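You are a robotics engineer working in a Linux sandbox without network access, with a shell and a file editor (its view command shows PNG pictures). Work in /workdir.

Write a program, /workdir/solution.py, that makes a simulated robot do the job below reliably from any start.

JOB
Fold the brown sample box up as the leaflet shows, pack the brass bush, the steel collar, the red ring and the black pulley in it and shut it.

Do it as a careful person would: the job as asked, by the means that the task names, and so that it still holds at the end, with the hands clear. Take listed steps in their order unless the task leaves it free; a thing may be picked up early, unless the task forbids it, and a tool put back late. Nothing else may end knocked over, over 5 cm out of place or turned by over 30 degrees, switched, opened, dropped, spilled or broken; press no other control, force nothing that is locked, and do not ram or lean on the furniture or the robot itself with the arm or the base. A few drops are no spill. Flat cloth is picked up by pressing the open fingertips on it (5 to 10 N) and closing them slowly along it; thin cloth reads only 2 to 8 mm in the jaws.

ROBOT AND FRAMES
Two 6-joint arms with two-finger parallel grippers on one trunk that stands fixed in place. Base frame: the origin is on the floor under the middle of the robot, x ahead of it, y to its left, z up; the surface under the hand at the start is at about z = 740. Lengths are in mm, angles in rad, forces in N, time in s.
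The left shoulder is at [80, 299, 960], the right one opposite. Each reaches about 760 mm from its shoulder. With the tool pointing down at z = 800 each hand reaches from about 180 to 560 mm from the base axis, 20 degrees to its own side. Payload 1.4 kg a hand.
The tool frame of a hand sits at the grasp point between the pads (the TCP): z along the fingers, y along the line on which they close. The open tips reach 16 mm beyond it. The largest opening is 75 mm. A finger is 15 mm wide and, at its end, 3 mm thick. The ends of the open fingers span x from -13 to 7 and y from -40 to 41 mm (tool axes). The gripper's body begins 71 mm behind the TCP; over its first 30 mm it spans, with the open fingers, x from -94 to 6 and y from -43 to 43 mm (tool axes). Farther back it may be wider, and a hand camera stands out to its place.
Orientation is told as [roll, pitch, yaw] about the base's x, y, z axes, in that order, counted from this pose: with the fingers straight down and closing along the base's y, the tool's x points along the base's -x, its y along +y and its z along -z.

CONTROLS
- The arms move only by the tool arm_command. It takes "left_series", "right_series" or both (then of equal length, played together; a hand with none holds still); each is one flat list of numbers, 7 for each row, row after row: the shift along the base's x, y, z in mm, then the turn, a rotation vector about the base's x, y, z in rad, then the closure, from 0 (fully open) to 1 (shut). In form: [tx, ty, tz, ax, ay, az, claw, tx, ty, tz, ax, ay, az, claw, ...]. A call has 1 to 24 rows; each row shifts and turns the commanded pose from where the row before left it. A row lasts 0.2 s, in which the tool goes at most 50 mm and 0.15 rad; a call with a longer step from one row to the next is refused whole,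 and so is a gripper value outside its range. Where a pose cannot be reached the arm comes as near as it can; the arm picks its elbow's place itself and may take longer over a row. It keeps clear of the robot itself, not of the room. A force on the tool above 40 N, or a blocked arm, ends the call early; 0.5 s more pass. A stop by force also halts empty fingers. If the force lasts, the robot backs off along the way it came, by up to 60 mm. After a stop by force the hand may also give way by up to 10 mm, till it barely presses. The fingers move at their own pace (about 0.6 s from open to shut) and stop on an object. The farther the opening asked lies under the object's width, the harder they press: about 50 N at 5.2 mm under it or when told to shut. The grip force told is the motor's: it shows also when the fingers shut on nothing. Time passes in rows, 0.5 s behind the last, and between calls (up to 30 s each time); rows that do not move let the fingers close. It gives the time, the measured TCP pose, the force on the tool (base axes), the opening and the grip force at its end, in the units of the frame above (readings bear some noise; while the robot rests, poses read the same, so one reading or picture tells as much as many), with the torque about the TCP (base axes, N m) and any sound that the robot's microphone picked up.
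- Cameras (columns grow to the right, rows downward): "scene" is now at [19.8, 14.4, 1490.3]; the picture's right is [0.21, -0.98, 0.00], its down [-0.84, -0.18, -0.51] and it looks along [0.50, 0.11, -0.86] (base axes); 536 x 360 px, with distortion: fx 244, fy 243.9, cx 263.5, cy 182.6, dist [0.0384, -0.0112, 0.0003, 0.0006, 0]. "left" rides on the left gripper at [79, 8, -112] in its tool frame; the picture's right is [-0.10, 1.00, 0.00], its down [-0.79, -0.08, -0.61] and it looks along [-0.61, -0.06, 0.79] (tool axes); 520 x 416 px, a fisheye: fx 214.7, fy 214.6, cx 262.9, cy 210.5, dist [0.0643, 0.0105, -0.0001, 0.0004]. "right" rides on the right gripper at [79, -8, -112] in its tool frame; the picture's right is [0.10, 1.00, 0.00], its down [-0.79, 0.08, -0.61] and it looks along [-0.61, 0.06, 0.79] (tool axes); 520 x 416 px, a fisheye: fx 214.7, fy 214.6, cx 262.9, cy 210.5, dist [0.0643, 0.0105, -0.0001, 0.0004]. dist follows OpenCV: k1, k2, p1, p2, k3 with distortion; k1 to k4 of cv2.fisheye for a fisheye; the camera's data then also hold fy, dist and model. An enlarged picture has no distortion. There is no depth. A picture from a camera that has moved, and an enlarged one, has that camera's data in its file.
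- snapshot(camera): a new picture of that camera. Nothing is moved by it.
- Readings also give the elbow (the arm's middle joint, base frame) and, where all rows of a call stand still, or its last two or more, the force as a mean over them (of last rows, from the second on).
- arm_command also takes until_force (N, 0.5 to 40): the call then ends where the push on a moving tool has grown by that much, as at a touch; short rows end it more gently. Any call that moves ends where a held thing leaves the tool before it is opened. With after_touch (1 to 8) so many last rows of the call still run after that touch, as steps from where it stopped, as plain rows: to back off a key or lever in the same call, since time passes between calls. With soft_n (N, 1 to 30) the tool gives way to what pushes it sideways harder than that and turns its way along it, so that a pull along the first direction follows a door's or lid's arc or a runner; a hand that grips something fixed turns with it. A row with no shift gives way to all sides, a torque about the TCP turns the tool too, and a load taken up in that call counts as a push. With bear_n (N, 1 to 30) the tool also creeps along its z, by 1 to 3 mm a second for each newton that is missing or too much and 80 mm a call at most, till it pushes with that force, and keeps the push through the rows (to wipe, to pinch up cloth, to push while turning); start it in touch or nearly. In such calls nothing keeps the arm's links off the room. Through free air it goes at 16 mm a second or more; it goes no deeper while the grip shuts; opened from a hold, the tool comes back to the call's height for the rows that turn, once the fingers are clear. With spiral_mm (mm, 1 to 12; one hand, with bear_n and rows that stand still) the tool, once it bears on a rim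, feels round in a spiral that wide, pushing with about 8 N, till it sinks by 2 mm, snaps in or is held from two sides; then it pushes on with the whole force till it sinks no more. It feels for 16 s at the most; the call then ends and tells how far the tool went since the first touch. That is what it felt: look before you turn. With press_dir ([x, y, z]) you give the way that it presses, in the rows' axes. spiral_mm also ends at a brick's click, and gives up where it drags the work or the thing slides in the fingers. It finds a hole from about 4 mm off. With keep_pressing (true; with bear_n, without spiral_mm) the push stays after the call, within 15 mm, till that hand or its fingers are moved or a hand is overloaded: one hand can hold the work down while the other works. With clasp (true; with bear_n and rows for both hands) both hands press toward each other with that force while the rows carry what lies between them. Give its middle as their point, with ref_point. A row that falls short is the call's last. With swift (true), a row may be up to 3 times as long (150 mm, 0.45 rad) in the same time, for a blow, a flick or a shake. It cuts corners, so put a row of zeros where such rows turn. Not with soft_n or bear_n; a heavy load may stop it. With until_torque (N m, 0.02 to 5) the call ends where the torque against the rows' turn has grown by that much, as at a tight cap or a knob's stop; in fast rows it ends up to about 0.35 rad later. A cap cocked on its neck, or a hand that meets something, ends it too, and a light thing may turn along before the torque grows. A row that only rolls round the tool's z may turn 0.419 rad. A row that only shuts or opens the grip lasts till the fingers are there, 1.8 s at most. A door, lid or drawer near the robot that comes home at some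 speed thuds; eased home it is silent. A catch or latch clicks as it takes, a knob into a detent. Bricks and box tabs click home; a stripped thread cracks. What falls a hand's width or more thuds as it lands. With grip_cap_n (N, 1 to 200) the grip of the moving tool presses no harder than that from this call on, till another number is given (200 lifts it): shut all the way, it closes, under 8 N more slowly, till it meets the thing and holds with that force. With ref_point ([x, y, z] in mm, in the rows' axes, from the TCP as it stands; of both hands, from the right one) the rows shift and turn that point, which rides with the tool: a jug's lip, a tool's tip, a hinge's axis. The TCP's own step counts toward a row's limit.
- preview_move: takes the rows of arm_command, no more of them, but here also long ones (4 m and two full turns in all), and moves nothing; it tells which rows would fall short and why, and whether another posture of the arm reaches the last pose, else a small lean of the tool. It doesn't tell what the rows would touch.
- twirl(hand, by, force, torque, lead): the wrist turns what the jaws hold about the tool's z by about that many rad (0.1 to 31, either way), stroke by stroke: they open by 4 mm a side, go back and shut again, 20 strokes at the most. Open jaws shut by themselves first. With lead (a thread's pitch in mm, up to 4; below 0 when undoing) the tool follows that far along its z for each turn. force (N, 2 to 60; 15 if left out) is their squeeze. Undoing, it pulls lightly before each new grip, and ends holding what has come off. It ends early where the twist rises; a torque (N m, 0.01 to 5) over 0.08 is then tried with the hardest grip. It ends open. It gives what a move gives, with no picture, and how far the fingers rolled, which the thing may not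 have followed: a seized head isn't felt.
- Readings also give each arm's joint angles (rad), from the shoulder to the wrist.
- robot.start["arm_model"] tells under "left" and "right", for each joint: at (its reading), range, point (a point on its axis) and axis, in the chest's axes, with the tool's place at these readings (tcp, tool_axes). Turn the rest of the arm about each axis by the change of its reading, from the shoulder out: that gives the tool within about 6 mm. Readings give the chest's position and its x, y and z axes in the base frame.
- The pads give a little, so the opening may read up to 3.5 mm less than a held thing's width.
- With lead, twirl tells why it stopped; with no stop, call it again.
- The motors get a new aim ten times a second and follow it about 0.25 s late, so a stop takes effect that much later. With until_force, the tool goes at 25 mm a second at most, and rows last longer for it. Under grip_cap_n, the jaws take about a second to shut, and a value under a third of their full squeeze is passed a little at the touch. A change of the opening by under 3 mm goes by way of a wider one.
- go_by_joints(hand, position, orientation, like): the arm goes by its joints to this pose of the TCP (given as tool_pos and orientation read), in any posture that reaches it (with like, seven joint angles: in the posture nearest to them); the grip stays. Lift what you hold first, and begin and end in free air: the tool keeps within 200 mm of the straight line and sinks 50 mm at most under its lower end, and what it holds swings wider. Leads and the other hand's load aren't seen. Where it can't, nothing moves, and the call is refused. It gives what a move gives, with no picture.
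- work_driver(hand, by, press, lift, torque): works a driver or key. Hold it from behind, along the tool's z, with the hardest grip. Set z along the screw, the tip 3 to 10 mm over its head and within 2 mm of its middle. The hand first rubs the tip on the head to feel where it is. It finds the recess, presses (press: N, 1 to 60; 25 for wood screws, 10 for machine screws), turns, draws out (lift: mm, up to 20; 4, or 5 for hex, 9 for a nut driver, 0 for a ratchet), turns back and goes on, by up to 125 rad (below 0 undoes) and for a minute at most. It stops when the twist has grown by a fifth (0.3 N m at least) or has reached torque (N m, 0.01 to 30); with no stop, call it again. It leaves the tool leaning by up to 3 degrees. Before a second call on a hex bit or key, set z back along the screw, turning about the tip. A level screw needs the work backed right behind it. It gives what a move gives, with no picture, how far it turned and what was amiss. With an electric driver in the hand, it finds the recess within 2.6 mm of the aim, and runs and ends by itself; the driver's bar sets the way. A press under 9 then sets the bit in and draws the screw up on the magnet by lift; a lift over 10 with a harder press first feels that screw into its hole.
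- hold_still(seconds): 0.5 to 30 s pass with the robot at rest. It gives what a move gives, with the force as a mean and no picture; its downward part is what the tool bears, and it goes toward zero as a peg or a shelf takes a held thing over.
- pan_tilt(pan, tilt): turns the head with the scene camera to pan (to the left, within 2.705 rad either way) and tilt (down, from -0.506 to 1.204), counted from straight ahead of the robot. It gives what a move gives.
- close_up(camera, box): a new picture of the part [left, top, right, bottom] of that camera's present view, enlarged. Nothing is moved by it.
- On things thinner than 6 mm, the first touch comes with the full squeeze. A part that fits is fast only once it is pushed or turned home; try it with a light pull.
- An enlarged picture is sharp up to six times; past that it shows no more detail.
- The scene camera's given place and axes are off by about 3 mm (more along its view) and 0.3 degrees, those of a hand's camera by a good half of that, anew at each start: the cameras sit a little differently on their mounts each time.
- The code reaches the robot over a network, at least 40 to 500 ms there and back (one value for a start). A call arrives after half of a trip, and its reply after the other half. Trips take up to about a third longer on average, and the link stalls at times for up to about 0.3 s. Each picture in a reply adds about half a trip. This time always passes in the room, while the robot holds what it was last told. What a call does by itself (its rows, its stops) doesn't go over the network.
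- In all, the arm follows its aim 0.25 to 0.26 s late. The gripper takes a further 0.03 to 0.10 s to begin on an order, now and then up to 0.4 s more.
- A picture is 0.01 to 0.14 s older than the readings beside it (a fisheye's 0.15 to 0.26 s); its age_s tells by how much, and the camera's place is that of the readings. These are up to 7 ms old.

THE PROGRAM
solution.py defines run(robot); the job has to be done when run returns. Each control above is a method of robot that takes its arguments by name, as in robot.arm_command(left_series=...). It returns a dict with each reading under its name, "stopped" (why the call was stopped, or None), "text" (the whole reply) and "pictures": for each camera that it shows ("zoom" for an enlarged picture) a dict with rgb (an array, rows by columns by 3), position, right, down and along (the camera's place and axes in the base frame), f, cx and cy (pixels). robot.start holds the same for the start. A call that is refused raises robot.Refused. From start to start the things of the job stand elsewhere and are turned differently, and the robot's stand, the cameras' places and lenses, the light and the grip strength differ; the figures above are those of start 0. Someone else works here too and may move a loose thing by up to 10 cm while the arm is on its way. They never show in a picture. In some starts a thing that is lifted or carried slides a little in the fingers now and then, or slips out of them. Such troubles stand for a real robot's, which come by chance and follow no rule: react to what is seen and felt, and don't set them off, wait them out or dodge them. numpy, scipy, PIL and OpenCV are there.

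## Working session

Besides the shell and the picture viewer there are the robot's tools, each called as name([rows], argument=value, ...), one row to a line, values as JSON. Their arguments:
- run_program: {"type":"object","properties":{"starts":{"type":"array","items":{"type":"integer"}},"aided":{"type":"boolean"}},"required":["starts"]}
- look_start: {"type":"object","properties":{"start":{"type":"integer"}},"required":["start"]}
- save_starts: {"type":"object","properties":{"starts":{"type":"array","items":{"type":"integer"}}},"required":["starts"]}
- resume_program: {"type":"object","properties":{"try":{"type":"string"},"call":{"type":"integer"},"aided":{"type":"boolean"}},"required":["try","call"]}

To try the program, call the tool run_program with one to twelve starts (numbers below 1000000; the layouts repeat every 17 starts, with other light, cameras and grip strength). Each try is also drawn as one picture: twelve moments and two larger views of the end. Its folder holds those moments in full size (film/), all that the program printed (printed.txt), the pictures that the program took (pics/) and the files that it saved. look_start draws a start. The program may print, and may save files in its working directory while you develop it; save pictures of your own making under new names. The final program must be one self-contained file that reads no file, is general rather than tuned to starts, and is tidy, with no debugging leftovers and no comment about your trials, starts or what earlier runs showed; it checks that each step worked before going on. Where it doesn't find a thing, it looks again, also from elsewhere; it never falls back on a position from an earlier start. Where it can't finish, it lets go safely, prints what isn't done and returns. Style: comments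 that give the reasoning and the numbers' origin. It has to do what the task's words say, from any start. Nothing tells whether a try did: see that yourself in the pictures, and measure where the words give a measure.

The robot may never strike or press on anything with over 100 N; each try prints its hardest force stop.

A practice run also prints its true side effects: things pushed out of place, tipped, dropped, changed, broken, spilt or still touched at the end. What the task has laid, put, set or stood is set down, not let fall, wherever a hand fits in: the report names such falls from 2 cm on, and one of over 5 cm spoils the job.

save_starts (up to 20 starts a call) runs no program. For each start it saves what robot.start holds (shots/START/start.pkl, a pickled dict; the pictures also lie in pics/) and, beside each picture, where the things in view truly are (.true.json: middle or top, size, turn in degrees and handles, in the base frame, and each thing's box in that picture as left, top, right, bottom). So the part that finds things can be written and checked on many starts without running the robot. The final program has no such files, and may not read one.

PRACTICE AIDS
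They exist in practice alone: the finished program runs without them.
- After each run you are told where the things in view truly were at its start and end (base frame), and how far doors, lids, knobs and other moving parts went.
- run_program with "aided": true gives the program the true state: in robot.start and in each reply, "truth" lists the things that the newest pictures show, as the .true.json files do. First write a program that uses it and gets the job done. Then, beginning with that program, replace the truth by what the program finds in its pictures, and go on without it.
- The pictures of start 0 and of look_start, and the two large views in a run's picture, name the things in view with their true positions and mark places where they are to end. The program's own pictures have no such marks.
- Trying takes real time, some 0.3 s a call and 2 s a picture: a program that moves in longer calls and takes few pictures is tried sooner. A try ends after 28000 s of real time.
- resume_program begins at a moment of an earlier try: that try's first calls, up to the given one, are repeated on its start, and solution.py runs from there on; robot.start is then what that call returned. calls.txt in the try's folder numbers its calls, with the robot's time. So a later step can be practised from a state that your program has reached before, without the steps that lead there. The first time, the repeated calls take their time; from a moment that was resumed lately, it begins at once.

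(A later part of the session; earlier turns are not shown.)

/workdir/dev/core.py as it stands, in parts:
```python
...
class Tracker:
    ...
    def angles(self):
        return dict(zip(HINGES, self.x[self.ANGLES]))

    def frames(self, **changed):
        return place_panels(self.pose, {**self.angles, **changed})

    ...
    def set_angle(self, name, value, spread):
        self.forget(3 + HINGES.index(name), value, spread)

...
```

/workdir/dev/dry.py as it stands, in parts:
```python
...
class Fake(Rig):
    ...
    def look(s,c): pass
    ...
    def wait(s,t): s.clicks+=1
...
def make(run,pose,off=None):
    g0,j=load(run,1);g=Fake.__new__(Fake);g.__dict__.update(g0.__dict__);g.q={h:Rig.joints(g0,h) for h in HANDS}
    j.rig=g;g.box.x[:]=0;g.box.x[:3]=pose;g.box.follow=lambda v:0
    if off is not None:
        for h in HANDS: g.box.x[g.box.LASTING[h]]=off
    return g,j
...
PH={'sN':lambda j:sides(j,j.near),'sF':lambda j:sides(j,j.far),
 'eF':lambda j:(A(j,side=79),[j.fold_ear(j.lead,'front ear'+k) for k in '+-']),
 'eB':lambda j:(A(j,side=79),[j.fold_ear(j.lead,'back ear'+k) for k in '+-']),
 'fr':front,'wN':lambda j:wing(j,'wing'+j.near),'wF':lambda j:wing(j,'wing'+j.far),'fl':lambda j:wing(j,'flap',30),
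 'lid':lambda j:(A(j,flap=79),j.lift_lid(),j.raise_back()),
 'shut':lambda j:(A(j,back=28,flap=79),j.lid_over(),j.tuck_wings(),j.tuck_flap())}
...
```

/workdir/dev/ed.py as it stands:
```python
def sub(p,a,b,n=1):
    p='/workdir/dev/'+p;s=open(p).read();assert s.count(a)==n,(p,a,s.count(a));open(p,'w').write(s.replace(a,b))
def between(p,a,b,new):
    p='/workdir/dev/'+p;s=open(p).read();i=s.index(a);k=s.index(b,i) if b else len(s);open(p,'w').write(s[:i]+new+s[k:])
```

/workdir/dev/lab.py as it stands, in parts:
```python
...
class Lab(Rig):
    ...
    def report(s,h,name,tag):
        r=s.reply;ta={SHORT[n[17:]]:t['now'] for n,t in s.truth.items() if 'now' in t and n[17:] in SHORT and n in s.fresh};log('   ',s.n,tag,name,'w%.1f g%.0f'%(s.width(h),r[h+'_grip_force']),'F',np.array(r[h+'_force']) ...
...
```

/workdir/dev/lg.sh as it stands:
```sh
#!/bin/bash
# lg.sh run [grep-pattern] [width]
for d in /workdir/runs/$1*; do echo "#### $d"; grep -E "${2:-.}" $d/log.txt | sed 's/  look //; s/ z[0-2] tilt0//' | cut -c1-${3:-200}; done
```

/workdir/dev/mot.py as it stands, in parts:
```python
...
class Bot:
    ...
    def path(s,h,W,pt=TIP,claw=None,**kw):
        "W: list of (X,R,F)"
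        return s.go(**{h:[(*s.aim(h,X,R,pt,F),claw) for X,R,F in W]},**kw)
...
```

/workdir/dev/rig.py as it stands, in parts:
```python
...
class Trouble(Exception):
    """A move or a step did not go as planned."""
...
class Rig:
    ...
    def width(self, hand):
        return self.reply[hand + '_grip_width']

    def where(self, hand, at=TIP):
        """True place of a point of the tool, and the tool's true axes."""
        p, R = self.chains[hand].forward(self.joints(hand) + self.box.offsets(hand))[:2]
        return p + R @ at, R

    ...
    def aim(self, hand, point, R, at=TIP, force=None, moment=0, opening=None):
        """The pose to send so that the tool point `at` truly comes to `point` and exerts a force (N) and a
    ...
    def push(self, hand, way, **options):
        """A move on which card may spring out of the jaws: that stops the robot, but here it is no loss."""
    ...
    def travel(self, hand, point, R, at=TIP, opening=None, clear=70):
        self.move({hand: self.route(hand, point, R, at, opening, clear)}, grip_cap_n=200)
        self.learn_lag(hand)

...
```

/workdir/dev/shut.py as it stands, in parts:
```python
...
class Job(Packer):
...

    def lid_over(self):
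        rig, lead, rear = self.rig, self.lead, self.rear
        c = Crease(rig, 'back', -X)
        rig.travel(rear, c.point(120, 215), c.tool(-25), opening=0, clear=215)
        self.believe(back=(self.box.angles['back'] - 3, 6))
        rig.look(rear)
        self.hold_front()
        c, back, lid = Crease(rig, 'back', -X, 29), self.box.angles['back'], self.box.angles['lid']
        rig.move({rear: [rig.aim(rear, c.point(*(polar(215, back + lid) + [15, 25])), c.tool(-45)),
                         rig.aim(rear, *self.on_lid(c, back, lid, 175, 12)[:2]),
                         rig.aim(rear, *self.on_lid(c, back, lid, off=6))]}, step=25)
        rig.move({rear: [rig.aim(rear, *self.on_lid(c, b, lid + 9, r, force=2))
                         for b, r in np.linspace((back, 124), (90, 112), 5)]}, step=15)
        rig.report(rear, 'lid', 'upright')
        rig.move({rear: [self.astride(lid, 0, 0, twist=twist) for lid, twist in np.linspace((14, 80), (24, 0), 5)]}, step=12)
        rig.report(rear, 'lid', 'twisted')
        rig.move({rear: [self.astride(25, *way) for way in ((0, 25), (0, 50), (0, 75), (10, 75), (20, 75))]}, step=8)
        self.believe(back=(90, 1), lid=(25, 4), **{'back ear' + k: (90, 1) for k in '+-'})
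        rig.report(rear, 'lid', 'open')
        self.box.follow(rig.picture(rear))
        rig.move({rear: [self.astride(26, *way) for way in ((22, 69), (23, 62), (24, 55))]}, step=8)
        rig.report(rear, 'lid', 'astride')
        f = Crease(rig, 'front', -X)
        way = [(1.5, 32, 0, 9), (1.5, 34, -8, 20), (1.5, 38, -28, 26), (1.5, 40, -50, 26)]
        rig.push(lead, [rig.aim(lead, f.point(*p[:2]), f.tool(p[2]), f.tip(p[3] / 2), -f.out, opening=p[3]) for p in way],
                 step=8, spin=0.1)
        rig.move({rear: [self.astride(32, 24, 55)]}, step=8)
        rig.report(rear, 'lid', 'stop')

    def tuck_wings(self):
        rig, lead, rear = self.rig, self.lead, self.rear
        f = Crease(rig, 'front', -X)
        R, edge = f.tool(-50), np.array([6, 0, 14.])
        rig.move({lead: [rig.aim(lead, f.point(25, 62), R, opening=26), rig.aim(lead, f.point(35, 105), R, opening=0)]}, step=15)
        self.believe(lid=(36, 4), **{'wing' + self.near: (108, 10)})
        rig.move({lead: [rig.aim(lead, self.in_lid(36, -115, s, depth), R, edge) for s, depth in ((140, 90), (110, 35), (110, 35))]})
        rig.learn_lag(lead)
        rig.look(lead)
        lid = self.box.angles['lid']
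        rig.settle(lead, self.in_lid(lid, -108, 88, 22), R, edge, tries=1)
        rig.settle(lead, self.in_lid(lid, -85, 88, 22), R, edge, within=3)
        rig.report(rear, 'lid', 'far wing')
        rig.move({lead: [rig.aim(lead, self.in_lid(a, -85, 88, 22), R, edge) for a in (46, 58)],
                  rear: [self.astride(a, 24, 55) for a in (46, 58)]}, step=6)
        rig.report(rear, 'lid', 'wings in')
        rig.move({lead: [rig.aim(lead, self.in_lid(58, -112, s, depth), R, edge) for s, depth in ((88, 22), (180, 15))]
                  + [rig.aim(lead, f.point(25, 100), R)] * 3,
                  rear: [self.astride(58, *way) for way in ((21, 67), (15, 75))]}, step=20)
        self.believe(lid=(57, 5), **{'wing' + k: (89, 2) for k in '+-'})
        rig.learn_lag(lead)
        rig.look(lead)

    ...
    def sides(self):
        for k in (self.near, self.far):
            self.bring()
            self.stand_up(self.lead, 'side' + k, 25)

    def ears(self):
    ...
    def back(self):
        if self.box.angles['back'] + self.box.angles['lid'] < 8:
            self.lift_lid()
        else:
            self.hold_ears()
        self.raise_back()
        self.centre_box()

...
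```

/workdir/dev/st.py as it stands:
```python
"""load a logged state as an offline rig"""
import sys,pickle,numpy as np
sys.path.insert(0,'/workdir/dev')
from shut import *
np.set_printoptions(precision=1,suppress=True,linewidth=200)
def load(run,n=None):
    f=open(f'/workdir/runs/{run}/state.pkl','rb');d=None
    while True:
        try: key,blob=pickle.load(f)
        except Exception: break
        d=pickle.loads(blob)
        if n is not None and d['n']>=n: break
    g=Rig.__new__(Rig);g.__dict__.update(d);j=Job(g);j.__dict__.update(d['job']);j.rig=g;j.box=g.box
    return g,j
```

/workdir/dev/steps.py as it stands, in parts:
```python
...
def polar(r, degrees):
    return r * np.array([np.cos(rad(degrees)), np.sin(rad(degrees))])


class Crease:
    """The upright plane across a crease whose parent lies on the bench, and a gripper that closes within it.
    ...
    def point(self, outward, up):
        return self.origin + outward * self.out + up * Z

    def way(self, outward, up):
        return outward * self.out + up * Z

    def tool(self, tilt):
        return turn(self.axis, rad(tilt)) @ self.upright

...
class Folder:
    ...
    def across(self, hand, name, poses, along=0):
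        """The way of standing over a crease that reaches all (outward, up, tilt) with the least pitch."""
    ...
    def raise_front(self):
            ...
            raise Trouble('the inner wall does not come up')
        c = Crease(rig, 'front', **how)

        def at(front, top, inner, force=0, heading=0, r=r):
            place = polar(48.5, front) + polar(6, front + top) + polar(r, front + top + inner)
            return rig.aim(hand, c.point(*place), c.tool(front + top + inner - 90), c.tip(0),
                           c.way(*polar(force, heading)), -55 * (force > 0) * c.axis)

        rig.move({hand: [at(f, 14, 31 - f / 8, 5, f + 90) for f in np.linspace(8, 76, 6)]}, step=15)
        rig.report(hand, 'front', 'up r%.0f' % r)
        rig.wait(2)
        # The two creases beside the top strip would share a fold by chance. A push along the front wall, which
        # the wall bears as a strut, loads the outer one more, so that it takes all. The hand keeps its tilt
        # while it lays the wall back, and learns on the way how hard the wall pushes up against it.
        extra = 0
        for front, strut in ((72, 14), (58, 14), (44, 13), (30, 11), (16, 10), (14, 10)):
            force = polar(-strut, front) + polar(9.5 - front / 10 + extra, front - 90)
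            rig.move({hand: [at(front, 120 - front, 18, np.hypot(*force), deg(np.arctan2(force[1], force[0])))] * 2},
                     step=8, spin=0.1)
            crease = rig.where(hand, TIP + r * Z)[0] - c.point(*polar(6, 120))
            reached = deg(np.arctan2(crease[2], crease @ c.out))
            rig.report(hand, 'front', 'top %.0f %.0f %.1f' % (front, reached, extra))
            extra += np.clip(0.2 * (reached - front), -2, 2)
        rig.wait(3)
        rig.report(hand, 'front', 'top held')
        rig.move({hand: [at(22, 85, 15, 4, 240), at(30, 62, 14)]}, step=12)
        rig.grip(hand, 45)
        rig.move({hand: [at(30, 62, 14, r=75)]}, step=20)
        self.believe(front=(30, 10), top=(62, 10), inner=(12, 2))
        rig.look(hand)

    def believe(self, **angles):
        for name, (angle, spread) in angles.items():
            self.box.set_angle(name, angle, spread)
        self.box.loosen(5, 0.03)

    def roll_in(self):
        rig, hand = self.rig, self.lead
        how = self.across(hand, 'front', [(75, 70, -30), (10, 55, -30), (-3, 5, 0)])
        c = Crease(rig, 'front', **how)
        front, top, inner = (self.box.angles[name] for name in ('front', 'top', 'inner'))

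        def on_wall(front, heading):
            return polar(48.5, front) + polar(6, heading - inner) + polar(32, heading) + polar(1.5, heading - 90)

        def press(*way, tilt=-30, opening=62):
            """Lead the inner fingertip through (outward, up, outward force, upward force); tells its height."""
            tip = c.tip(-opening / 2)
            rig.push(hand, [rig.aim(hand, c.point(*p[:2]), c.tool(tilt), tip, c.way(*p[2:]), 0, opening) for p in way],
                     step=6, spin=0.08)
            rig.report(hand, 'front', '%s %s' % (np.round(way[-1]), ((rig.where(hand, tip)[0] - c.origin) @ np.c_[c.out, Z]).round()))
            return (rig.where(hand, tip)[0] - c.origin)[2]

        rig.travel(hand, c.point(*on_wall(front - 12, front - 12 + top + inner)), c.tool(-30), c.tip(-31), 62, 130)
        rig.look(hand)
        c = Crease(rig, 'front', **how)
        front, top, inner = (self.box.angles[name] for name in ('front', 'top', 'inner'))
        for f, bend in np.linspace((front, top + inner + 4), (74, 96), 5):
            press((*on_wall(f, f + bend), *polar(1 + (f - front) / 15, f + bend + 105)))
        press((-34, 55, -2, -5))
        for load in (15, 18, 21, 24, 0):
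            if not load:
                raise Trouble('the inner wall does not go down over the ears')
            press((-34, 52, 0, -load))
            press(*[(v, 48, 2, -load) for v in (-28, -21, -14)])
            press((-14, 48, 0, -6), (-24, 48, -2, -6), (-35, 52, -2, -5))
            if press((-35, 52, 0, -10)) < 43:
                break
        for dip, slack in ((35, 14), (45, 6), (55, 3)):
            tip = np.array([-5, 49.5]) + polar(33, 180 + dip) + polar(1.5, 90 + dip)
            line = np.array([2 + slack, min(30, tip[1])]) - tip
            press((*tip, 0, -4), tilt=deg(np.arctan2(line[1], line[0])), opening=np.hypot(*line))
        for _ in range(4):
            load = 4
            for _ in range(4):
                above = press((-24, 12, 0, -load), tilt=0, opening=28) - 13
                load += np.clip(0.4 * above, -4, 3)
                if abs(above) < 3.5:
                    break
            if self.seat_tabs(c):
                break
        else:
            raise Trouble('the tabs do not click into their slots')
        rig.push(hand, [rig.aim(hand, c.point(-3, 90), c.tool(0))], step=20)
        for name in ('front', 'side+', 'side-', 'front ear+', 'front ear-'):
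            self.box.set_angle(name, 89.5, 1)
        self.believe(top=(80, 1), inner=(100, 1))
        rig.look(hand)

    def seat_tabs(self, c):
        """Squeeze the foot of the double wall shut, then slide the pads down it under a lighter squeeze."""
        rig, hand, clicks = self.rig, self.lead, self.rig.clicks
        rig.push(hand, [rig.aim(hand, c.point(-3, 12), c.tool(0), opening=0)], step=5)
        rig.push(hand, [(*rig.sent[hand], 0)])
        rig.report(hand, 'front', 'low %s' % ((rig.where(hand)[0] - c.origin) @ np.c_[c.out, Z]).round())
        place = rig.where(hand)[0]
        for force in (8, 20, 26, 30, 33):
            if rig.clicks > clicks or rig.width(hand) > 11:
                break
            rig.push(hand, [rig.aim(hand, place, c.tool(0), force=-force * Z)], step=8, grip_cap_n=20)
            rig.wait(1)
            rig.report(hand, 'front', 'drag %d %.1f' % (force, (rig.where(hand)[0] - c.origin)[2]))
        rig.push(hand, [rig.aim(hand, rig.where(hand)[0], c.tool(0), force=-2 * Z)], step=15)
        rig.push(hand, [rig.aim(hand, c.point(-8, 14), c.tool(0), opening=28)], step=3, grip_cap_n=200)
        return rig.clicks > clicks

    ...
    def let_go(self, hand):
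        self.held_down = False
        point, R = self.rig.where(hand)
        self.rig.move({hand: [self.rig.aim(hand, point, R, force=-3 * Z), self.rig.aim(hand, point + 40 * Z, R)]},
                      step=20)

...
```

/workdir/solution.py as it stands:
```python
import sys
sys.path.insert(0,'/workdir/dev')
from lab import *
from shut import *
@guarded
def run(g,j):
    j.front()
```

```bash
cd /workdir; dev/lg.sh 081 . 230
```

```text
#### /workdir/runs/081_start28
resumed 0.49 /workdir/runs/080_start28/state.pkl call 309
right 0.97 175 d0 #311 t573 box 389,-125,359 (true 391,-126,359) to=3(7) in=19(16) s+=76(76) fe+=75(76) be+=75(74) s-=79(79) fe-=78(78) be-=78(77)
    314 caught inner w4.0 g0 F [ 0.5 -1.5 -0.8] M [ 0.6 -0.2 -0.2] in=24.1 to=14.2 fr=2.1
    315 pinched inner w2.1 g55 F [0.5 0.1 0. ] M [0.8 0.2 0.4] in=25.8 to=15.0 fr=2.6
    316 up r28 front w2.1 g55 F [-1.8 -5.2  0.5] M [-1.1  2.4  0.2] fe-=87.3 in=15.1 to=10.5 fr=82.4 fe+=86.9 s+=72.0
    318 top 72 86 0.0 front w2.1 g55 F [-1.4 -2.6 13.2] M [-3.4 -0.1  2.3] fe-=87.8 in=31.2 to=22.5 fr=84.1 fe+=88.9 s+=72.2
    319 top 58 74 2.0 front w2.1 g55 F [-0.2 -0.6 15. ] M [-3.6  0.1  1.9] fe-=84.4 in=36.3 to=28.6 fr=73.3 fe+=83.5 s+=72.2
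    320 top 44 42 4.0 front w2.1 g55 F [-0.2 -6.8 11.4] M [-4.3 -3.7  7.1] fe-=77.9 in=32.6 to=65.6 fr=41.9 fe+=75.7 s+=72.2
    321 top 30 25 3.6 front w2.1 g55 F [ 1.6 -5.6  8.9] M [-4.   0.3  3.8] fe-=77.9 in=30.4 to=83.9 fr=25.1 fe+=78.8 s+=73.5
    322 top 16 6 2.6 front w2.1 g55 F [ 1.8 -9.3  6.2] M [-4.  -1.4  4.7] fe-=81.2 in=26.8 to=105.4 fr=6.6 fe+=81.2 s+=74.2
    323 top 14 3 0.6 front w2.1 g55 F [ -1.1 -10.2   5.3] M [-4.  -2.   4.2] fe-=81.0 in=26.4 to=108.5 fr=3.9 fe+=81.0 s+=74.2
    324 top held front w2.1 g55 F [ 2.2 -7.6  2.6] M [-4.2  0.1  1.9] fe-=80.8 in=24.5 to=112.5 fe+=80.8 s+=74.2
right 0.98 136 d0 #328 t605 box 385,-123,359 (true 389,-124,359) fr=27(26) to=66(62) in=12(18) s+=76(74) fe+=76(76) be+=75(74) s-=78(79) fe-=77(78) be-=78(77)
right 0.99 182 d0 #330 t610 box 384,-122,359 (true 389,-124,359) fr=25(26) to=67(62) in=12(18) s+=76(74) fe+=75(76) be+=75(74) s-=78(79) fe-=77(78) be-=78(77)
    331 [35. 57. -1. -1.] [35. 53.] front w61.8 g0 F [-0.1 -0.7  0.2] M [-0.1 -0.2  0.2] fe-=77.8 in=17.6 to=66.6 fr=30.2 fe+=75.7
    332 [20. 62. -1. -1.] [21. 57.] front w61.8 g0 F [ 1.2 -2.1 -0.3] M [-0.2  0.3  0.3] fe-=77.8 in=18.3 to=72.0 fr=41.4 fe+=75.7
    333 [ 5. 64. -1. -2.] [ 8. 57.] front w61.8 g0 F [ 2.5 -2.8  0.3] M [ 0.5 -0.2 -0.2] fe-=79.1 in=19.3 to=76.2 fr=52.3 fe+=81.9
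    334 [-10.  62.  -1.  -3.] [-4. 57.] front w61.8 g0 F [-0.3 -1.8  3.5] M [ 1.4 -0.1  0.3] fe-=95.8 in=19.3 to=75.7 s-=76.7 fr=64.8 fe+=99.5
    335 [-23.  56.   0.  -4.] [-17.  54.] front w61.8 g0 F [-2.4 -2.3  6.4] M [ 2.3 -0.3  0. ] fe-=114.0 in=19.3 to=75.2 s-=80.4 fr=77.9 fe+=118.4
    336 [-34  55  -2  -5] [-29.  52.] front w61.8 g0 F [-1.3 -2.7  5.9] M [1.6 0.2 0.2] fe-=126.2 in=19.6 to=74.4 s-=86.0 fr=87.2 fe+=130.9
    337 [-34  52   0 -15] [-30.  46.] front w62.3 g4 F [ 1.5  0.8 13.5] M [4.1 0.4 0. ] fe-=133.6 in=19.6 to=74.6 s-=90.8 fr=91.8 fe+=139.2
    338 [-14  48   2 -15] [-17.  46.] front w62.5 g4 F [-1.7  2.4 11.8] M [ 5.  -0.5  0.4] fe-=108.6 in=21.5 to=85.2 s-=90.6 fr=78.5 fe+=123.3
    339 [-35  52  -2  -5] [-36.  47.] front w61.8 g0 F [ 1.8 -2.1  2.1] M [ 1.2  0.3 -0.4] fe-=96.5 in=21.7 to=84.5 s-=89.5 fr=80.2 fe+=117.8 s+=92.0
    340 [-35  52   0 -10] [-33.  45.] front w62.1 g2 F [ 0.5 -0.2  7.3] M [ 2.6  0.3 -0.3] fe-=96.5 in=22.0 to=84.5 s-=89.5 fr=80.2 fe+=117.7 s+=92.0
    341 [-34  52   0 -18] [-31.  43.] front w62.3 g4 F [-0.8  1.  14.5] M [ 5.6 -0.4 -0.2] fe-=96.3 in=23.2 to=83.7 s-=89.5 fr=80.2 fe+=117.4 s+=92.1
    342 [-14  48   2 -18] [-24.  43.] front w62.9 g7 F [-0.7  7.2 13. ] M [4.1 0.2 0. ] fe-=88.6 in=28.6 to=83.2 s-=89.7 fr=74.7 fe+=110.7
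    343 [-35  52  -2  -5] [-36.  47.] front w61.8 g0 F [ 0.7 -1.5  2.7] M [1.  0.  0.1] fe-=91.9 in=26.0 to=83.7 s-=89.6 fr=76.8 fe+=110.7 s+=91.8
    344 [-35  52   0 -10] [-33.  44.] front w62.1 g2 F [0.4 0.7 6.7] M [ 2.5 -0.2  0. ] fe-=91.6 in=26.2 to=84.2 s-=89.8 fr=76.7 fe+=110.4 s+=92.1
    345 [-34  52   0 -21] [-31.  42.] front w62.5 g5 F [ 0.1  2.2 15.7] M [ 5.6  0.2 -0.1] fe-=91.3 in=28.9 to=82.2 s-=89.7 fr=76.9 fe+=110.3 s+=92.2
    346 [-14  48   2 -21] [-29.  41.] front w63.1 g8 F [ 0.   8.4 14.7] M [4.3 0.6 0.3] fe-=90.3 in=30.9 to=80.8 s-=89.5 fr=76.5 fe+=109.8 s+=92.2
    347 [-35  52  -2  -5] [-35.  47.] front w61.8 g1 F [ 2.1 -0.2  1.8] M [ 1.3  0.1 -0.1] fe-=91.3 in=26.1 to=83.6 s-=89.5 fr=76.9 fe+=108.2 s+=91.4
    348 [-35  52   0 -10] [-32.  44.] front w62.1 g2 F [0.4 1.8 6.8] M [ 2.4  0.1 -0.3] fe-=91.7 in=26.2 to=84.2 s-=89.8 fr=77.4 fe+=108.7 s+=92.1
    349 [-34  52   0 -24] [-31.  40.] front w62.9 g6 F [-0.9  2.  19.8] M [ 6.9  0.3 -0.1] fe-=91.1 in=32.1 to=79.7 s-=89.4 fr=77.9 fe+=108.6 s+=92.2
    350 [-14  48   2 -24] [-28.  40.] front w63.3 g9 F [ 0.   9.5 17.8] M [ 5.6  0.  -0.2] fe-=90.4 in=33.3 to=79.0 s-=89.3 fr=77.6 fe+=108.0 s+=92.2
    351 [-35  52  -2  -5] [-34.  46.] front w61.8 g0 F [ 1.1 -1.   1.8] M [1.  0.3 0.1] fe-=92.9 in=26.5 to=83.4 s-=89.7 fr=78.7 fe+=107.9
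    352 [-35  52   0 -10] [-31.  44.] front w62.1 g2 F [ 1.4 -0.3  7.7] M [ 2.5  0.1 -0.1] fe-=93.0 in=26.7 to=83.5 s-=89.8 fr=78.8 fe+=107.9
Traceback (most recent call last):
  File "/workdir/dev/lab.py", line 77, in run
    try: f(g,job)
  File "solution.py", line 7, in run
    j.front()
  File "/workdir/dev/shut.py", line 149, in front
    self.roll_in()
  File "/workdir/dev/steps.py", line 359, in roll_in
    raise Trouble('the inner wall does not go down over the ears')
rig.Trouble: the inner wall does not go down over the ears
END #352 t657 box 384,-122,359 (true 389,-124,359) fr=25(79) to=67(84) in=12(27) s+=76(92) fe+=75(108) be+=75(74) s-=78(90) fe-=77(93) be-=78(77)
```

```bash
cd /workdir/dev; sed -n '309,312p;327,331p' ../runs/081_start28/calls.txt | cut -c1-120; python3 - <<'E'
from ed import *
sub('steps.py',"for f in np.linspace(8, 76, 6)]","for f in np.linspace(8, 66, 6)]")
sub('steps.py',"""        extra = 0
        for front, strut in ((72, 14), (58, 14), (44, 13), (30, 11), (16, 10), (14, 10)):""","""        extra = 2
        for front, strut in ((64, 15), (52, 14), (40, 13), (28, 11), (17, 10), (15, 10)):""")
sub('steps.py',"extra += np.clip(0.2 * (reached - front), -2, 2)","extra += np.clip(0.15 * (reached - front), -1.5, 1.5)")
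between('steps.py',"        press((-34, 55, -2, -5))","        for _ in range(4):\n            load = 4",'''        press((-30, 52, -2, -6))
        press((-30, 48, -1, -12))
        self.pump(c)
''')
sub('steps.py',"    def seat_tabs(",'''    def pump(self, c):
        rig, hand = self.rig, self.lead

        def span(inner, outer, inward, down):
            line = np.subtract(outer, inner)
            opening, tilt = np.hypot(*line), deg(np.arctan2(line[1], line[0]))
            # The front wall bears on the outer tip, the inner wall on the inner one.
            return rig.aim(hand, c.point(*inner), c.tool(tilt), c.tip(-opening / 2), c.way(-inward, -down),
                           inward * line[1] * c.axis, opening)

        def go(*way):
            rig.push(hand, [span(*p) for p in way], step=6, spin=0.08)
            tips = [(rig.where(hand, c.tip(s * rig.width(hand) / 2))[0] - c.origin) @ np.c_[c.out, Z] for s in (-1, 1)]
            rig.report(hand, 'front', '%s %s %s' % (np.round(np.r_[way[-1]]), tips[0].round(), tips[1].round()))
            return tips

        go(*[((-30, 48), outer, 1 + k, 9 - k) for k, outer in enumerate(((16, 23), (9, 26), (2, 29)))])
        inward = 4
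        for load in (9, 10, 12, 14, 16, 18):
            down = 2
            for _ in range(3):
                inner, outer = go(((-28, 56), (2, 35), inward, down))
                inward = np.clip(inward + 0.35 * (outer[0] - 1.5), 2, 8)
                if inner[1] > 53:
                    break
                down -= 1.5
            inner, outer = go(((-30, 46), (2, 28), inward - 1, load))
            if inner[1] < 41:
                break
        else:
            raise Trouble('the inner wall does not go down over the ears')
        for dip in (30, 42, 55):
            tip = np.array([-5, 49.5]) + polar(31, 180 + dip) + polar(1.5, 90 + dip)
            go((tip, (3, min(26, tip[1])), 1.5, 4))

    def seat_tabs(''')
E
cd ..; sed -i 's/j.front()/j.hold_down();j.roll_in()/' solution.py
```

```text
309 569.4 s snapshot
310 572.7 s arm_command
311 573.3 s snapshot
312 574.8 s arm_command
327 604.9 s arm_command
328 605.5 s snapshot
329 609.5 s arm_command
330 610.1 s snapshot
331 611.7 s arm_command
```

resume_program(try="081_start28", call=328, aided=true)

```text
start 28: the program ran to its end; ended at 665 s after 37 calls; force stops 0; side effects: sample box lid is still touched; picture: runs/082_start28/film.png
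truly, at the start (base frame, mm): brown sample box middle [439.0, -64.0, 741.0], turned 21.0 degrees; brass bush middle [475.0, 361.0, 750.0], turned -2.0 degrees; brown sample box inside top [438.0, -62.0, 743.0], turned 21.0 degrees; steel collar middle [533.0, -351.0, 748.0], turned -146.0 degrees; red ring middle [325.0, -337.0, 749.0], turned 52.0 degrees; black pulley middle [552.0, 215.0, 749.0], turned -129.0 degrees; brown sample box lid flap middle [338.0, 205.0, 741.0], turned to 0.0 degrees (shut 90.0, open 0.0); brown sample box lid middle [370.0, 120.0, 741.0], turned to 0.0 degrees (shut 90.0, open 0.0); brown sample box left front ear middle [367.0, -201.0, 741.0], turned to -0.0 degrees (shut 90.0, open 0.0); brown sample box right lid wing middle [467.0, 160.0, 741.0], turned to 0.0 degrees (shut 90.0, open 0.0); brown sample box left lid wing middle [270.0, 86.0, 741.0], turned to 0.0 degrees (shut 90.0, open 0.0)
truly, at the end (base frame, mm): brown sample box middle [389.0, -123.0, 742.0], turned -1.0 degrees; brass bush middle [475.0, 361.0, 750.0], turned -2.0 degrees; brown sample box inside top [389.0, -121.0, 743.0], turned -1.0 degrees; steel collar middle [277.0, -374.0, 748.0], turned 140.0 degrees; red ring middle [375.0, -421.0, 749.0], turned 37.0 degrees; black pulley middle [380.0, 343.0, 749.0], turned -112.0 degrees; brown sample box lid flap middle [395.0, 164.0, 741.0], turned to 0.2 degrees (shut 90.0, open 0.0); brown sample box wall top middle [388.0, -197.0, 790.0], turned to 80.6 degrees (shut 90.0, open 0.0); brown sample box lid middle [393.0, 73.0, 741.0], turned to 0.2 degrees (shut 90.0, open 0.0); brown sample box inner wall middle [388.0, -193.0, 767.0], turned to 98.4 degrees (shut 90.0, open 0.0); brown sample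 box front wall middle [388.0, -200.0, 766.0], turned to 89.5 degrees (shut 90.0, open 0.0); brown sample box left front ear middle [325.0, -195.0, 766.0], turned to 89.6 degrees (shut 90.0, open 0.0); brown sample box right front ear middle [450.0, -198.0, 766.0], turned to 89.6 degrees (shut 90.0, open 0.0); brown sample box left lid wing middle [288.0, 78.0, 742.0], turned to 0.3 degrees (shut 90.0, open 0.0); brown sample box right lid wing middle [498.0, 74.0, 742.0], turned to 0.2 degrees (shut 90.0, open 0.0); brown sample box left side middle [297.0, -121.0, 766.0], turned to 88.8 degrees (shut 90.0, open 0.0)
truly, parts that move: brown sample box lid flap turns from 90 (shut) to 0 (open) degrees: 0 at the start, 0 to 0.2 on the way, 0.2 at the end; brown sample box lid turns from 90 (shut) to 0 (open) degrees: 0 at the start, 0 to 0.3 on the way, 0.2 at the end; brown sample box left front ear turns from 90 (shut) to 0 (open) degrees: -0 at the start, -0 to 135.4 on the way, 89.6 at the end; brown sample box right lid wing turns from 90 (shut) to 0 (open) degrees: 0 at the start, 0 to 0.2 on the way, 0.2 at the end; brown sample box left lid wing turns from 90 (shut) to 0 (open) degrees: 0 at the start, 0 to 0.3 on the way, 0.3 at the end; brown sample box inner wall turns from 90 (shut) to 0 (open) degrees: 16.5 at the start, 15.1 to 108.3 on the way, 98.4 at the end; brown sample box wall top turns from 90 (shut) to 0 (open) degrees: 6.8 at the start, 6.8 to 112.5 on the way, 80.6 at the end; brown sample box front wall turns from 90 (shut) to 0 (open) degrees: -1.1 at the start, -1.1 to 91.2 on the way, 89.5 at the end
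```

```bash
cd /workdir; dev/lg.sh 082 . 230
```

```text
#### /workdir/runs/082_start28
resumed 0.37 /workdir/runs/081_start28/state.pkl call 328
right 1.00 188 d0 #330 t609 box 384,-122,359 (true 389,-124,359) fr=25(26) to=67(62) in=12(18) s+=76(74) fe+=75(76) be+=75(74) s-=78(79) fe-=77(78) be-=78(77)
    331 [35. 57. -1. -1.] [35. 53.] front w61.8 g0 F [ 1.8 -1.   0.5] M [0.5 0.  0.3] fe-=77.8 in=17.8 to=67.6 fr=29.1 fe+=75.7
    332 [20. 62. -1. -1.] [21. 56.] front w61.8 g0 F [ 1.2 -0.7  0.7] M [ 0.4 -0.3 -0.1] fe-=77.8 in=18.8 to=74.0 fr=40.2 fe+=75.7
    333 [ 5. 64. -1. -2.] [ 7. 57.] front w61.8 g0 F [ 0.4 -1.9  2.3] M [ 0.9 -0.3  0.1] fe-=81.4 in=19.5 to=77.2 fr=52.7 fe+=84.4
    334 [-10.  61.  -1.  -3.] [-5. 57.] front w61.8 g0 F [ 1.8 -2.8  2.7] M [1.5 0.2 0.5] fe-=97.5 in=19.5 to=76.6 s-=76.8 fr=64.7 fe+=101.3
    335 [-23.  56.   0.  -4.] [-17.  54.] front w61.8 g0 F [-0.2 -2.1  5.6] M [ 2.   0.4 -0.2] fe-=115.2 in=19.5 to=76.0 s-=80.8 fr=77.4 fe+=119.7
    336 [-30  52  -2  -6] [-27.  50.] front w61.8 g0 F [ 0.2 -3.4  5.8] M [ 1.8  0.3 -0.1] fe-=131.5 in=19.5 to=75.3 s-=88.3 fr=88.7 fe+=137.1
    337 [-30  48  -1 -12] [-28.  47.] front w62.1 g2 F [ 0.  -3.1 13.6] M [4.7 0.1 0. ] fe-=135.4 in=19.5 to=75.3 s-=91.0 fr=91.0 fe+=141.4
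    338 [-30  48   2  29   3   7] [-31.  49.] [ 2. 30.] front w37.6 g0 F [ 1.2 -1.9  4.4] M [ 0.7  0.5 -0.1] fe-=133.6 in=19.4 to=75.8 s-=90.8 fr=90.5 fe+=140.5 s+=91.6
    339 [-28  56   2  35   4   2] [-30.  53.] [ 1. 32.] front w37.4 g4 F [ 1.  -4.1  1.2] M [-0.8 -0.4  0. ] fe-=122.2 in=19.8 to=75.7 s-=87.9 fr=87.8 fe+=131.4 s+=88.2
   > 340 stopped in row 1 (right hand): the held thing left the tool; the commanded pose is now the measured one
    342 [-28.  56.   2.  35.   4.   0.] [-30.  55.] [ 1. 34.] front w37.4 g2 F [-0.9 -3.6  1.4] M [-1.4  0.   0.1] fe-=103.7 in=19.6 to=70.2 s-=84.8 fr=87.5 fe+=113.4
    343 [-30.  46.   2.  28.   3.   9.] [-31.  49.] [ 1. 30.] front w37.4 g2 F [ 0.4 -5.3 11.4] M [ 2.7 -0.2  0.2] fe-=108.1 in=23.9 to=69.4 s-=86.7 fr=91.2 fe+=118.3 s+=87.4
    344 [-28.  56.   2.  35.   4.   2.] [-31.  54.] [ 0. 33.] front w37.4 g2 F [-0.7 -2.6  0. ] M [-0.9 -0.3  0.1] fe-=102.8 in=22.3 to=69.8 s-=85.8 fr=89.4 fe+=113.2 s+=85.8
    345 [-30.  46.   2.  28.   2.  10.] [-30.  48.] [ 2. 30.] front w37.2 g1 F [ 0.1 -3.7 10. ] M [2.5 0.  0.4] fe-=104.9 in=24.4 to=70.0 s-=86.9 fr=91.2 fe+=115.8 s+=87.9
    346 [-28.  56.   2.  35.   3.   2.] [-30.  53.] [ 0. 32.] front w36.7 g2 F [ 0.8 -3.3 -0.8] M [-0.6  0.3 -0.4] fe-=98.6 in=21.6 to=72.1 s-=86.3 fr=89.3 fe+=108.9 s+=86.7
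    347 [-28.  56.   2.  35.   3.   0.] [-30.  55.] [ 0. 34.] front w36.7 g2 F [ 0.8 -3.2  0.1] M [-0.9  0.   0. ] fe-=97.3 in=21.1 to=71.9 s-=86.0 fr=88.8 fe+=107.4 s+=86.2
    348 [-30.  46.   2.  28.   1.  12.] [-30.  40.] [ 2. 23.] front w36.7 g2 F [-0.4  0.   8.4] M [2.5 0.4 0.3] fe-=94.0 in=30.0 to=80.5 s-=88.3 fr=90.6 fe+=103.5 s+=91.7
    349 [-33.  35.   3.  26.   2.   4.] [-35.  40.] [ 1. 30.] front w36.5 g2 F [ 1.7 -3.3  6.6] M [1.6 0.  1.1] fe-=94.0 in=32.4 to=80.3 s-=88.3 fr=90.6 fe+=102.4 s+=91.7
    350 [-29.  30.   3.  26.   2.   4.] [-32.  31.] [ 0. 27.] front w32.7 g1 F [-0.8 -1.3  3.9] M [ 0.  -0.2  0.3] fe-=89.8 in=30.3 to=97.1 s-=90.1 fr=90.3 fe+=89.8 s+=90.0
    351 [-24.  25.   3.  25.   2.   4.] [-27.  26.] [ 0. 26.] front w27.6 g4 F [-0.2 -1.3  5.1] M [ 0.  -0.1 -0.3] fe-=90.0 in=42.0 to=98.0 s-=90.1 fr=90.5 fe+=90.0 s+=90.0
    352 [-24  12   0  -4] [-25.  19.] front w27.2 g2 F [-1.8 -1.   6.5] M [ 0.   0.3 -0.2] fe-=90.0 in=50.0 to=98.4 s-=90.1 fr=90.5 fe+=90.0 s+=90.0
    353 [-24.  12.   0.  -6.] [-25.  12.] front w27.4 g2 F [1.4 0.8 3.8] M [ 0.3  0.1 -0.4] fe-=90.0 in=55.3 to=98.4 s-=90.1 fr=90.5 fe+=90.0 s+=90.0
    355 low [-4. 14.] front w8.4 g55 F [ 1.9 -0.2  1.8] M [0.2 1.7 0.7] fe-=89.6 in=108.3 to=72.0 s-=88.4 fr=89.9 fe+=89.6 s+=88.4
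    357 drag 8 13.6 front w8.7 g24 F [ 1.8 -0.5  7.2] M [-0.6  1.3  0.2] fe-=89.6 in=107.7 to=72.5 s-=88.4 fr=89.9 fe+=89.6 s+=88.4
    359 drag 20 11.5 front w8.9 g22 F [ 1.3  0.2 17.8] M [-0.3  0.8  0. ] fe-=89.6 in=101.5 to=78.9 s-=88.7 fr=89.9 fe+=89.6 s+=88.7
   > 360 heard: click, click
    361 drag 26 10.6 front w8.9 g22 F [ 0.9 -0.2 23.6] M [ 0.  -0.3  0.2] fe-=89.6 in=100.2 to=80.3 s-=88.8 fr=90.0 fe+=89.6 s+=88.8
right 1.00 195 d0 #365 t664 box 386,-123,359 (true 389,-123,359) fr=89(90) to=80(81) in=100(98) s+=89(89) fe+=90(90) be+=75(74) s-=90(89) fe-=90(90) be-=78(77)
END #365 t664 box 386,-123,359 (true 389,-123,359) fr=89(90) to=80(81) in=100(98) s+=89(89) fe+=90(90) be+=75(74) s-=90(89) fe-=90(90) be-=78(77)
```

```bash
cd /workdir/dev; python3 - <<'E'
from ed import *
between('steps.py',"    def roll_in(","    def seat_tabs(",'''    def roll_in(self):
        """Roll the inner wall in over the front ears. One fingertip leads it; the other keeps the front upright."""
        rig, hand = self.rig, self.lead
        how = self.across(hand, 'front', [(75, 70, -30), (10, 55, -30), (-3, 5, 0)])
        wide = polar(62, -30)

        def on_wall(front, bend):
            heading = front + bend
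            return polar(48.5, front) + polar(6, heading - 15) + polar(32, heading) + polar(1.5, heading - 90)

        def span(inner, outer, inward, down):
            line = np.subtract(outer, inner)
            opening, tilt = np.hypot(*line), deg(np.arctan2(line[1], line[0]))
            return rig.aim(hand, c.point(*inner), c.tool(tilt), c.tip(-opening / 2), c.way(-inward, -down),
                           inward * line[1] * (opening < 50) * c.axis, opening)

        def lead(*way):
            """Through (inner tip, outer tip, inward force, downward force); tells where the two tips are then."""
            rig.push(hand, [span(*p) for p in way], step=6, spin=0.08)
            tips = [(rig.where(hand, c.tip(s * rig.width(hand) / 2))[0] - c.origin) @ np.c_[c.out, Z] for s in (-1, 1)]
            rig.report(hand, 'front', '%s %s %s' % (np.round(np.r_[way[-1]]), tips[0].round(), tips[1].round()))
            return tips

        c = Crease(rig, 'front', **how)
        rig.travel(hand, c.point(*on_wall(self.box.angles['front'] - 12, self.bend('inner'))), c.tool(-30), c.tip(-31), 62, 130)
        rig.look(hand)
        c, front = Crease(rig, 'front', **how), self.box.angles['front']
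        lead(*[(on_wall(f, bend), on_wall(f, bend) + wide, *polar(1 + (f - front) / 15, f + bend - 75))
               for f, bend in np.linspace((front, self.bend('inner') + 4), (74, 96), 5)])
        # The sides lean out, so the ears' corners stand some 6 mm too high. Pressing on them rights the sides.
        lead(((-29, 52), (-29, 52) + wide, 1.5, 6))
        lead(((-29, 48), (-29, 48) + wide, 0.5, 12))
        lead(*[((-30, 48), outer, 1 + k, 9 - k) for k, outer in enumerate(((16, 23), (9, 26), (2, 29)))])
        # That has dragged the ears far in, where they prop the wall up. Each time it is eased they spring back.
        inward = 4
        for load in (10, 12, 13, 14, 16, 18, 20):
            for lift in (0, 3, 6):
                inner, outer = lead(((-28, 57 + lift), (2, 35 + lift), inward, 0.5))
                inward = np.clip(inward + 0.35 * (outer[0] - 1.5), 2, 8)
                if inner[1] > 55.5:
                    break
            if lead(((-30, 46), (2, 28), inward - 1, load))[0][1] < 39:
                break
        else:
            raise Trouble('the inner wall does not go down over the ears')
        arc = [(-5, 49.5) + polar(31, 180 + dip) + polar(1.5, 90 + dip) for dip in (30, 42, 55)]
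        lead(*[(tip, (3, min(26, tip[1])), 1.5, 4) for tip in arc])
        for _ in range(4):
            load = 4
            for _ in range(4):
                above = lead(((-24, 12), (4, 12), 0, load))[0][1] - 13
                load += np.clip(0.4 * above, -4, 3)
                if abs(above) < 3.5:
                    break
            if self.seat_tabs(c):
                break
        else:
            raise Trouble('the tabs do not click into their slots')
        rig.push(hand, [rig.aim(hand, c.point(-3, 90), c.tool(0))], step=20)
        for name in ('front', 'side+', 'side-', 'front ear+', 'front ear-'):
            self.box.set_angle(name, 89.5, 1)
        self.believe(top=(80, 1), inner=(100, 1))
        rig.look(hand)

''')
sub('shut.py',"""        rig.report(rear, 'lid', 'wings in')
""","""        rig.report(rear, 'lid', 'wings in %.0f' % self.lid_reached(55))
""")
sub('shut.py',"""    def lid_over(self):""",'''    def lid_reached(self, opening):
        """The lid's angle as the rear hand's fingertip on it tells."""
        R, t = self.box.frames(back=90, lid=0)['lid']
        tips = [(self.rig.where(self.rear, np.array([0, s * opening / 2, 16]))[0] - t) @ R for s in (-1, 1)]
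        tip = min(tips, key=lambda tip: abs(tip[0]))
        return deg(np.arctan2(tip[2] + 2, tip[1] - 125))

    def lid_over(self):''')
sub('shut.py',"""        rig.wait(2)
        self.let_go(rear)""","""        rig.wait(2)
        rig.report(rear, 'lid', 'pressed %.0f' % self.lid_reached(75))
        self.let_go(rear)""")
E
cd ..; sed -i 's/j.hold_down();j.roll_in()/j.do()/' solution.py; cd dev; python3 - <<'E'
from st import *
g,j=load('078_start2',575)
for n in range(566,589,2):
    g,j=load('078_start2',n);print(n,round(j.lid_reached(g.width(j.rear))),end='; ')
E
python3 - <<'E'
import sys;sys.path.insert(0,'/workdir/dev')
from dry import *
for ph in ('sN','fr','shut'):
    g,j=make('078_start2',(385,125 if ph!='shut' else 0,np.pi));PH[ph](j);print(ph,'ok')
E
```

```text
566 24; 568 26; 570 32; 572 33; 574 33; 576 60; 578 57; 580 57; 582 73; 584 79; 586 93; 588 74; sN ok
fr ok
shut ok
```

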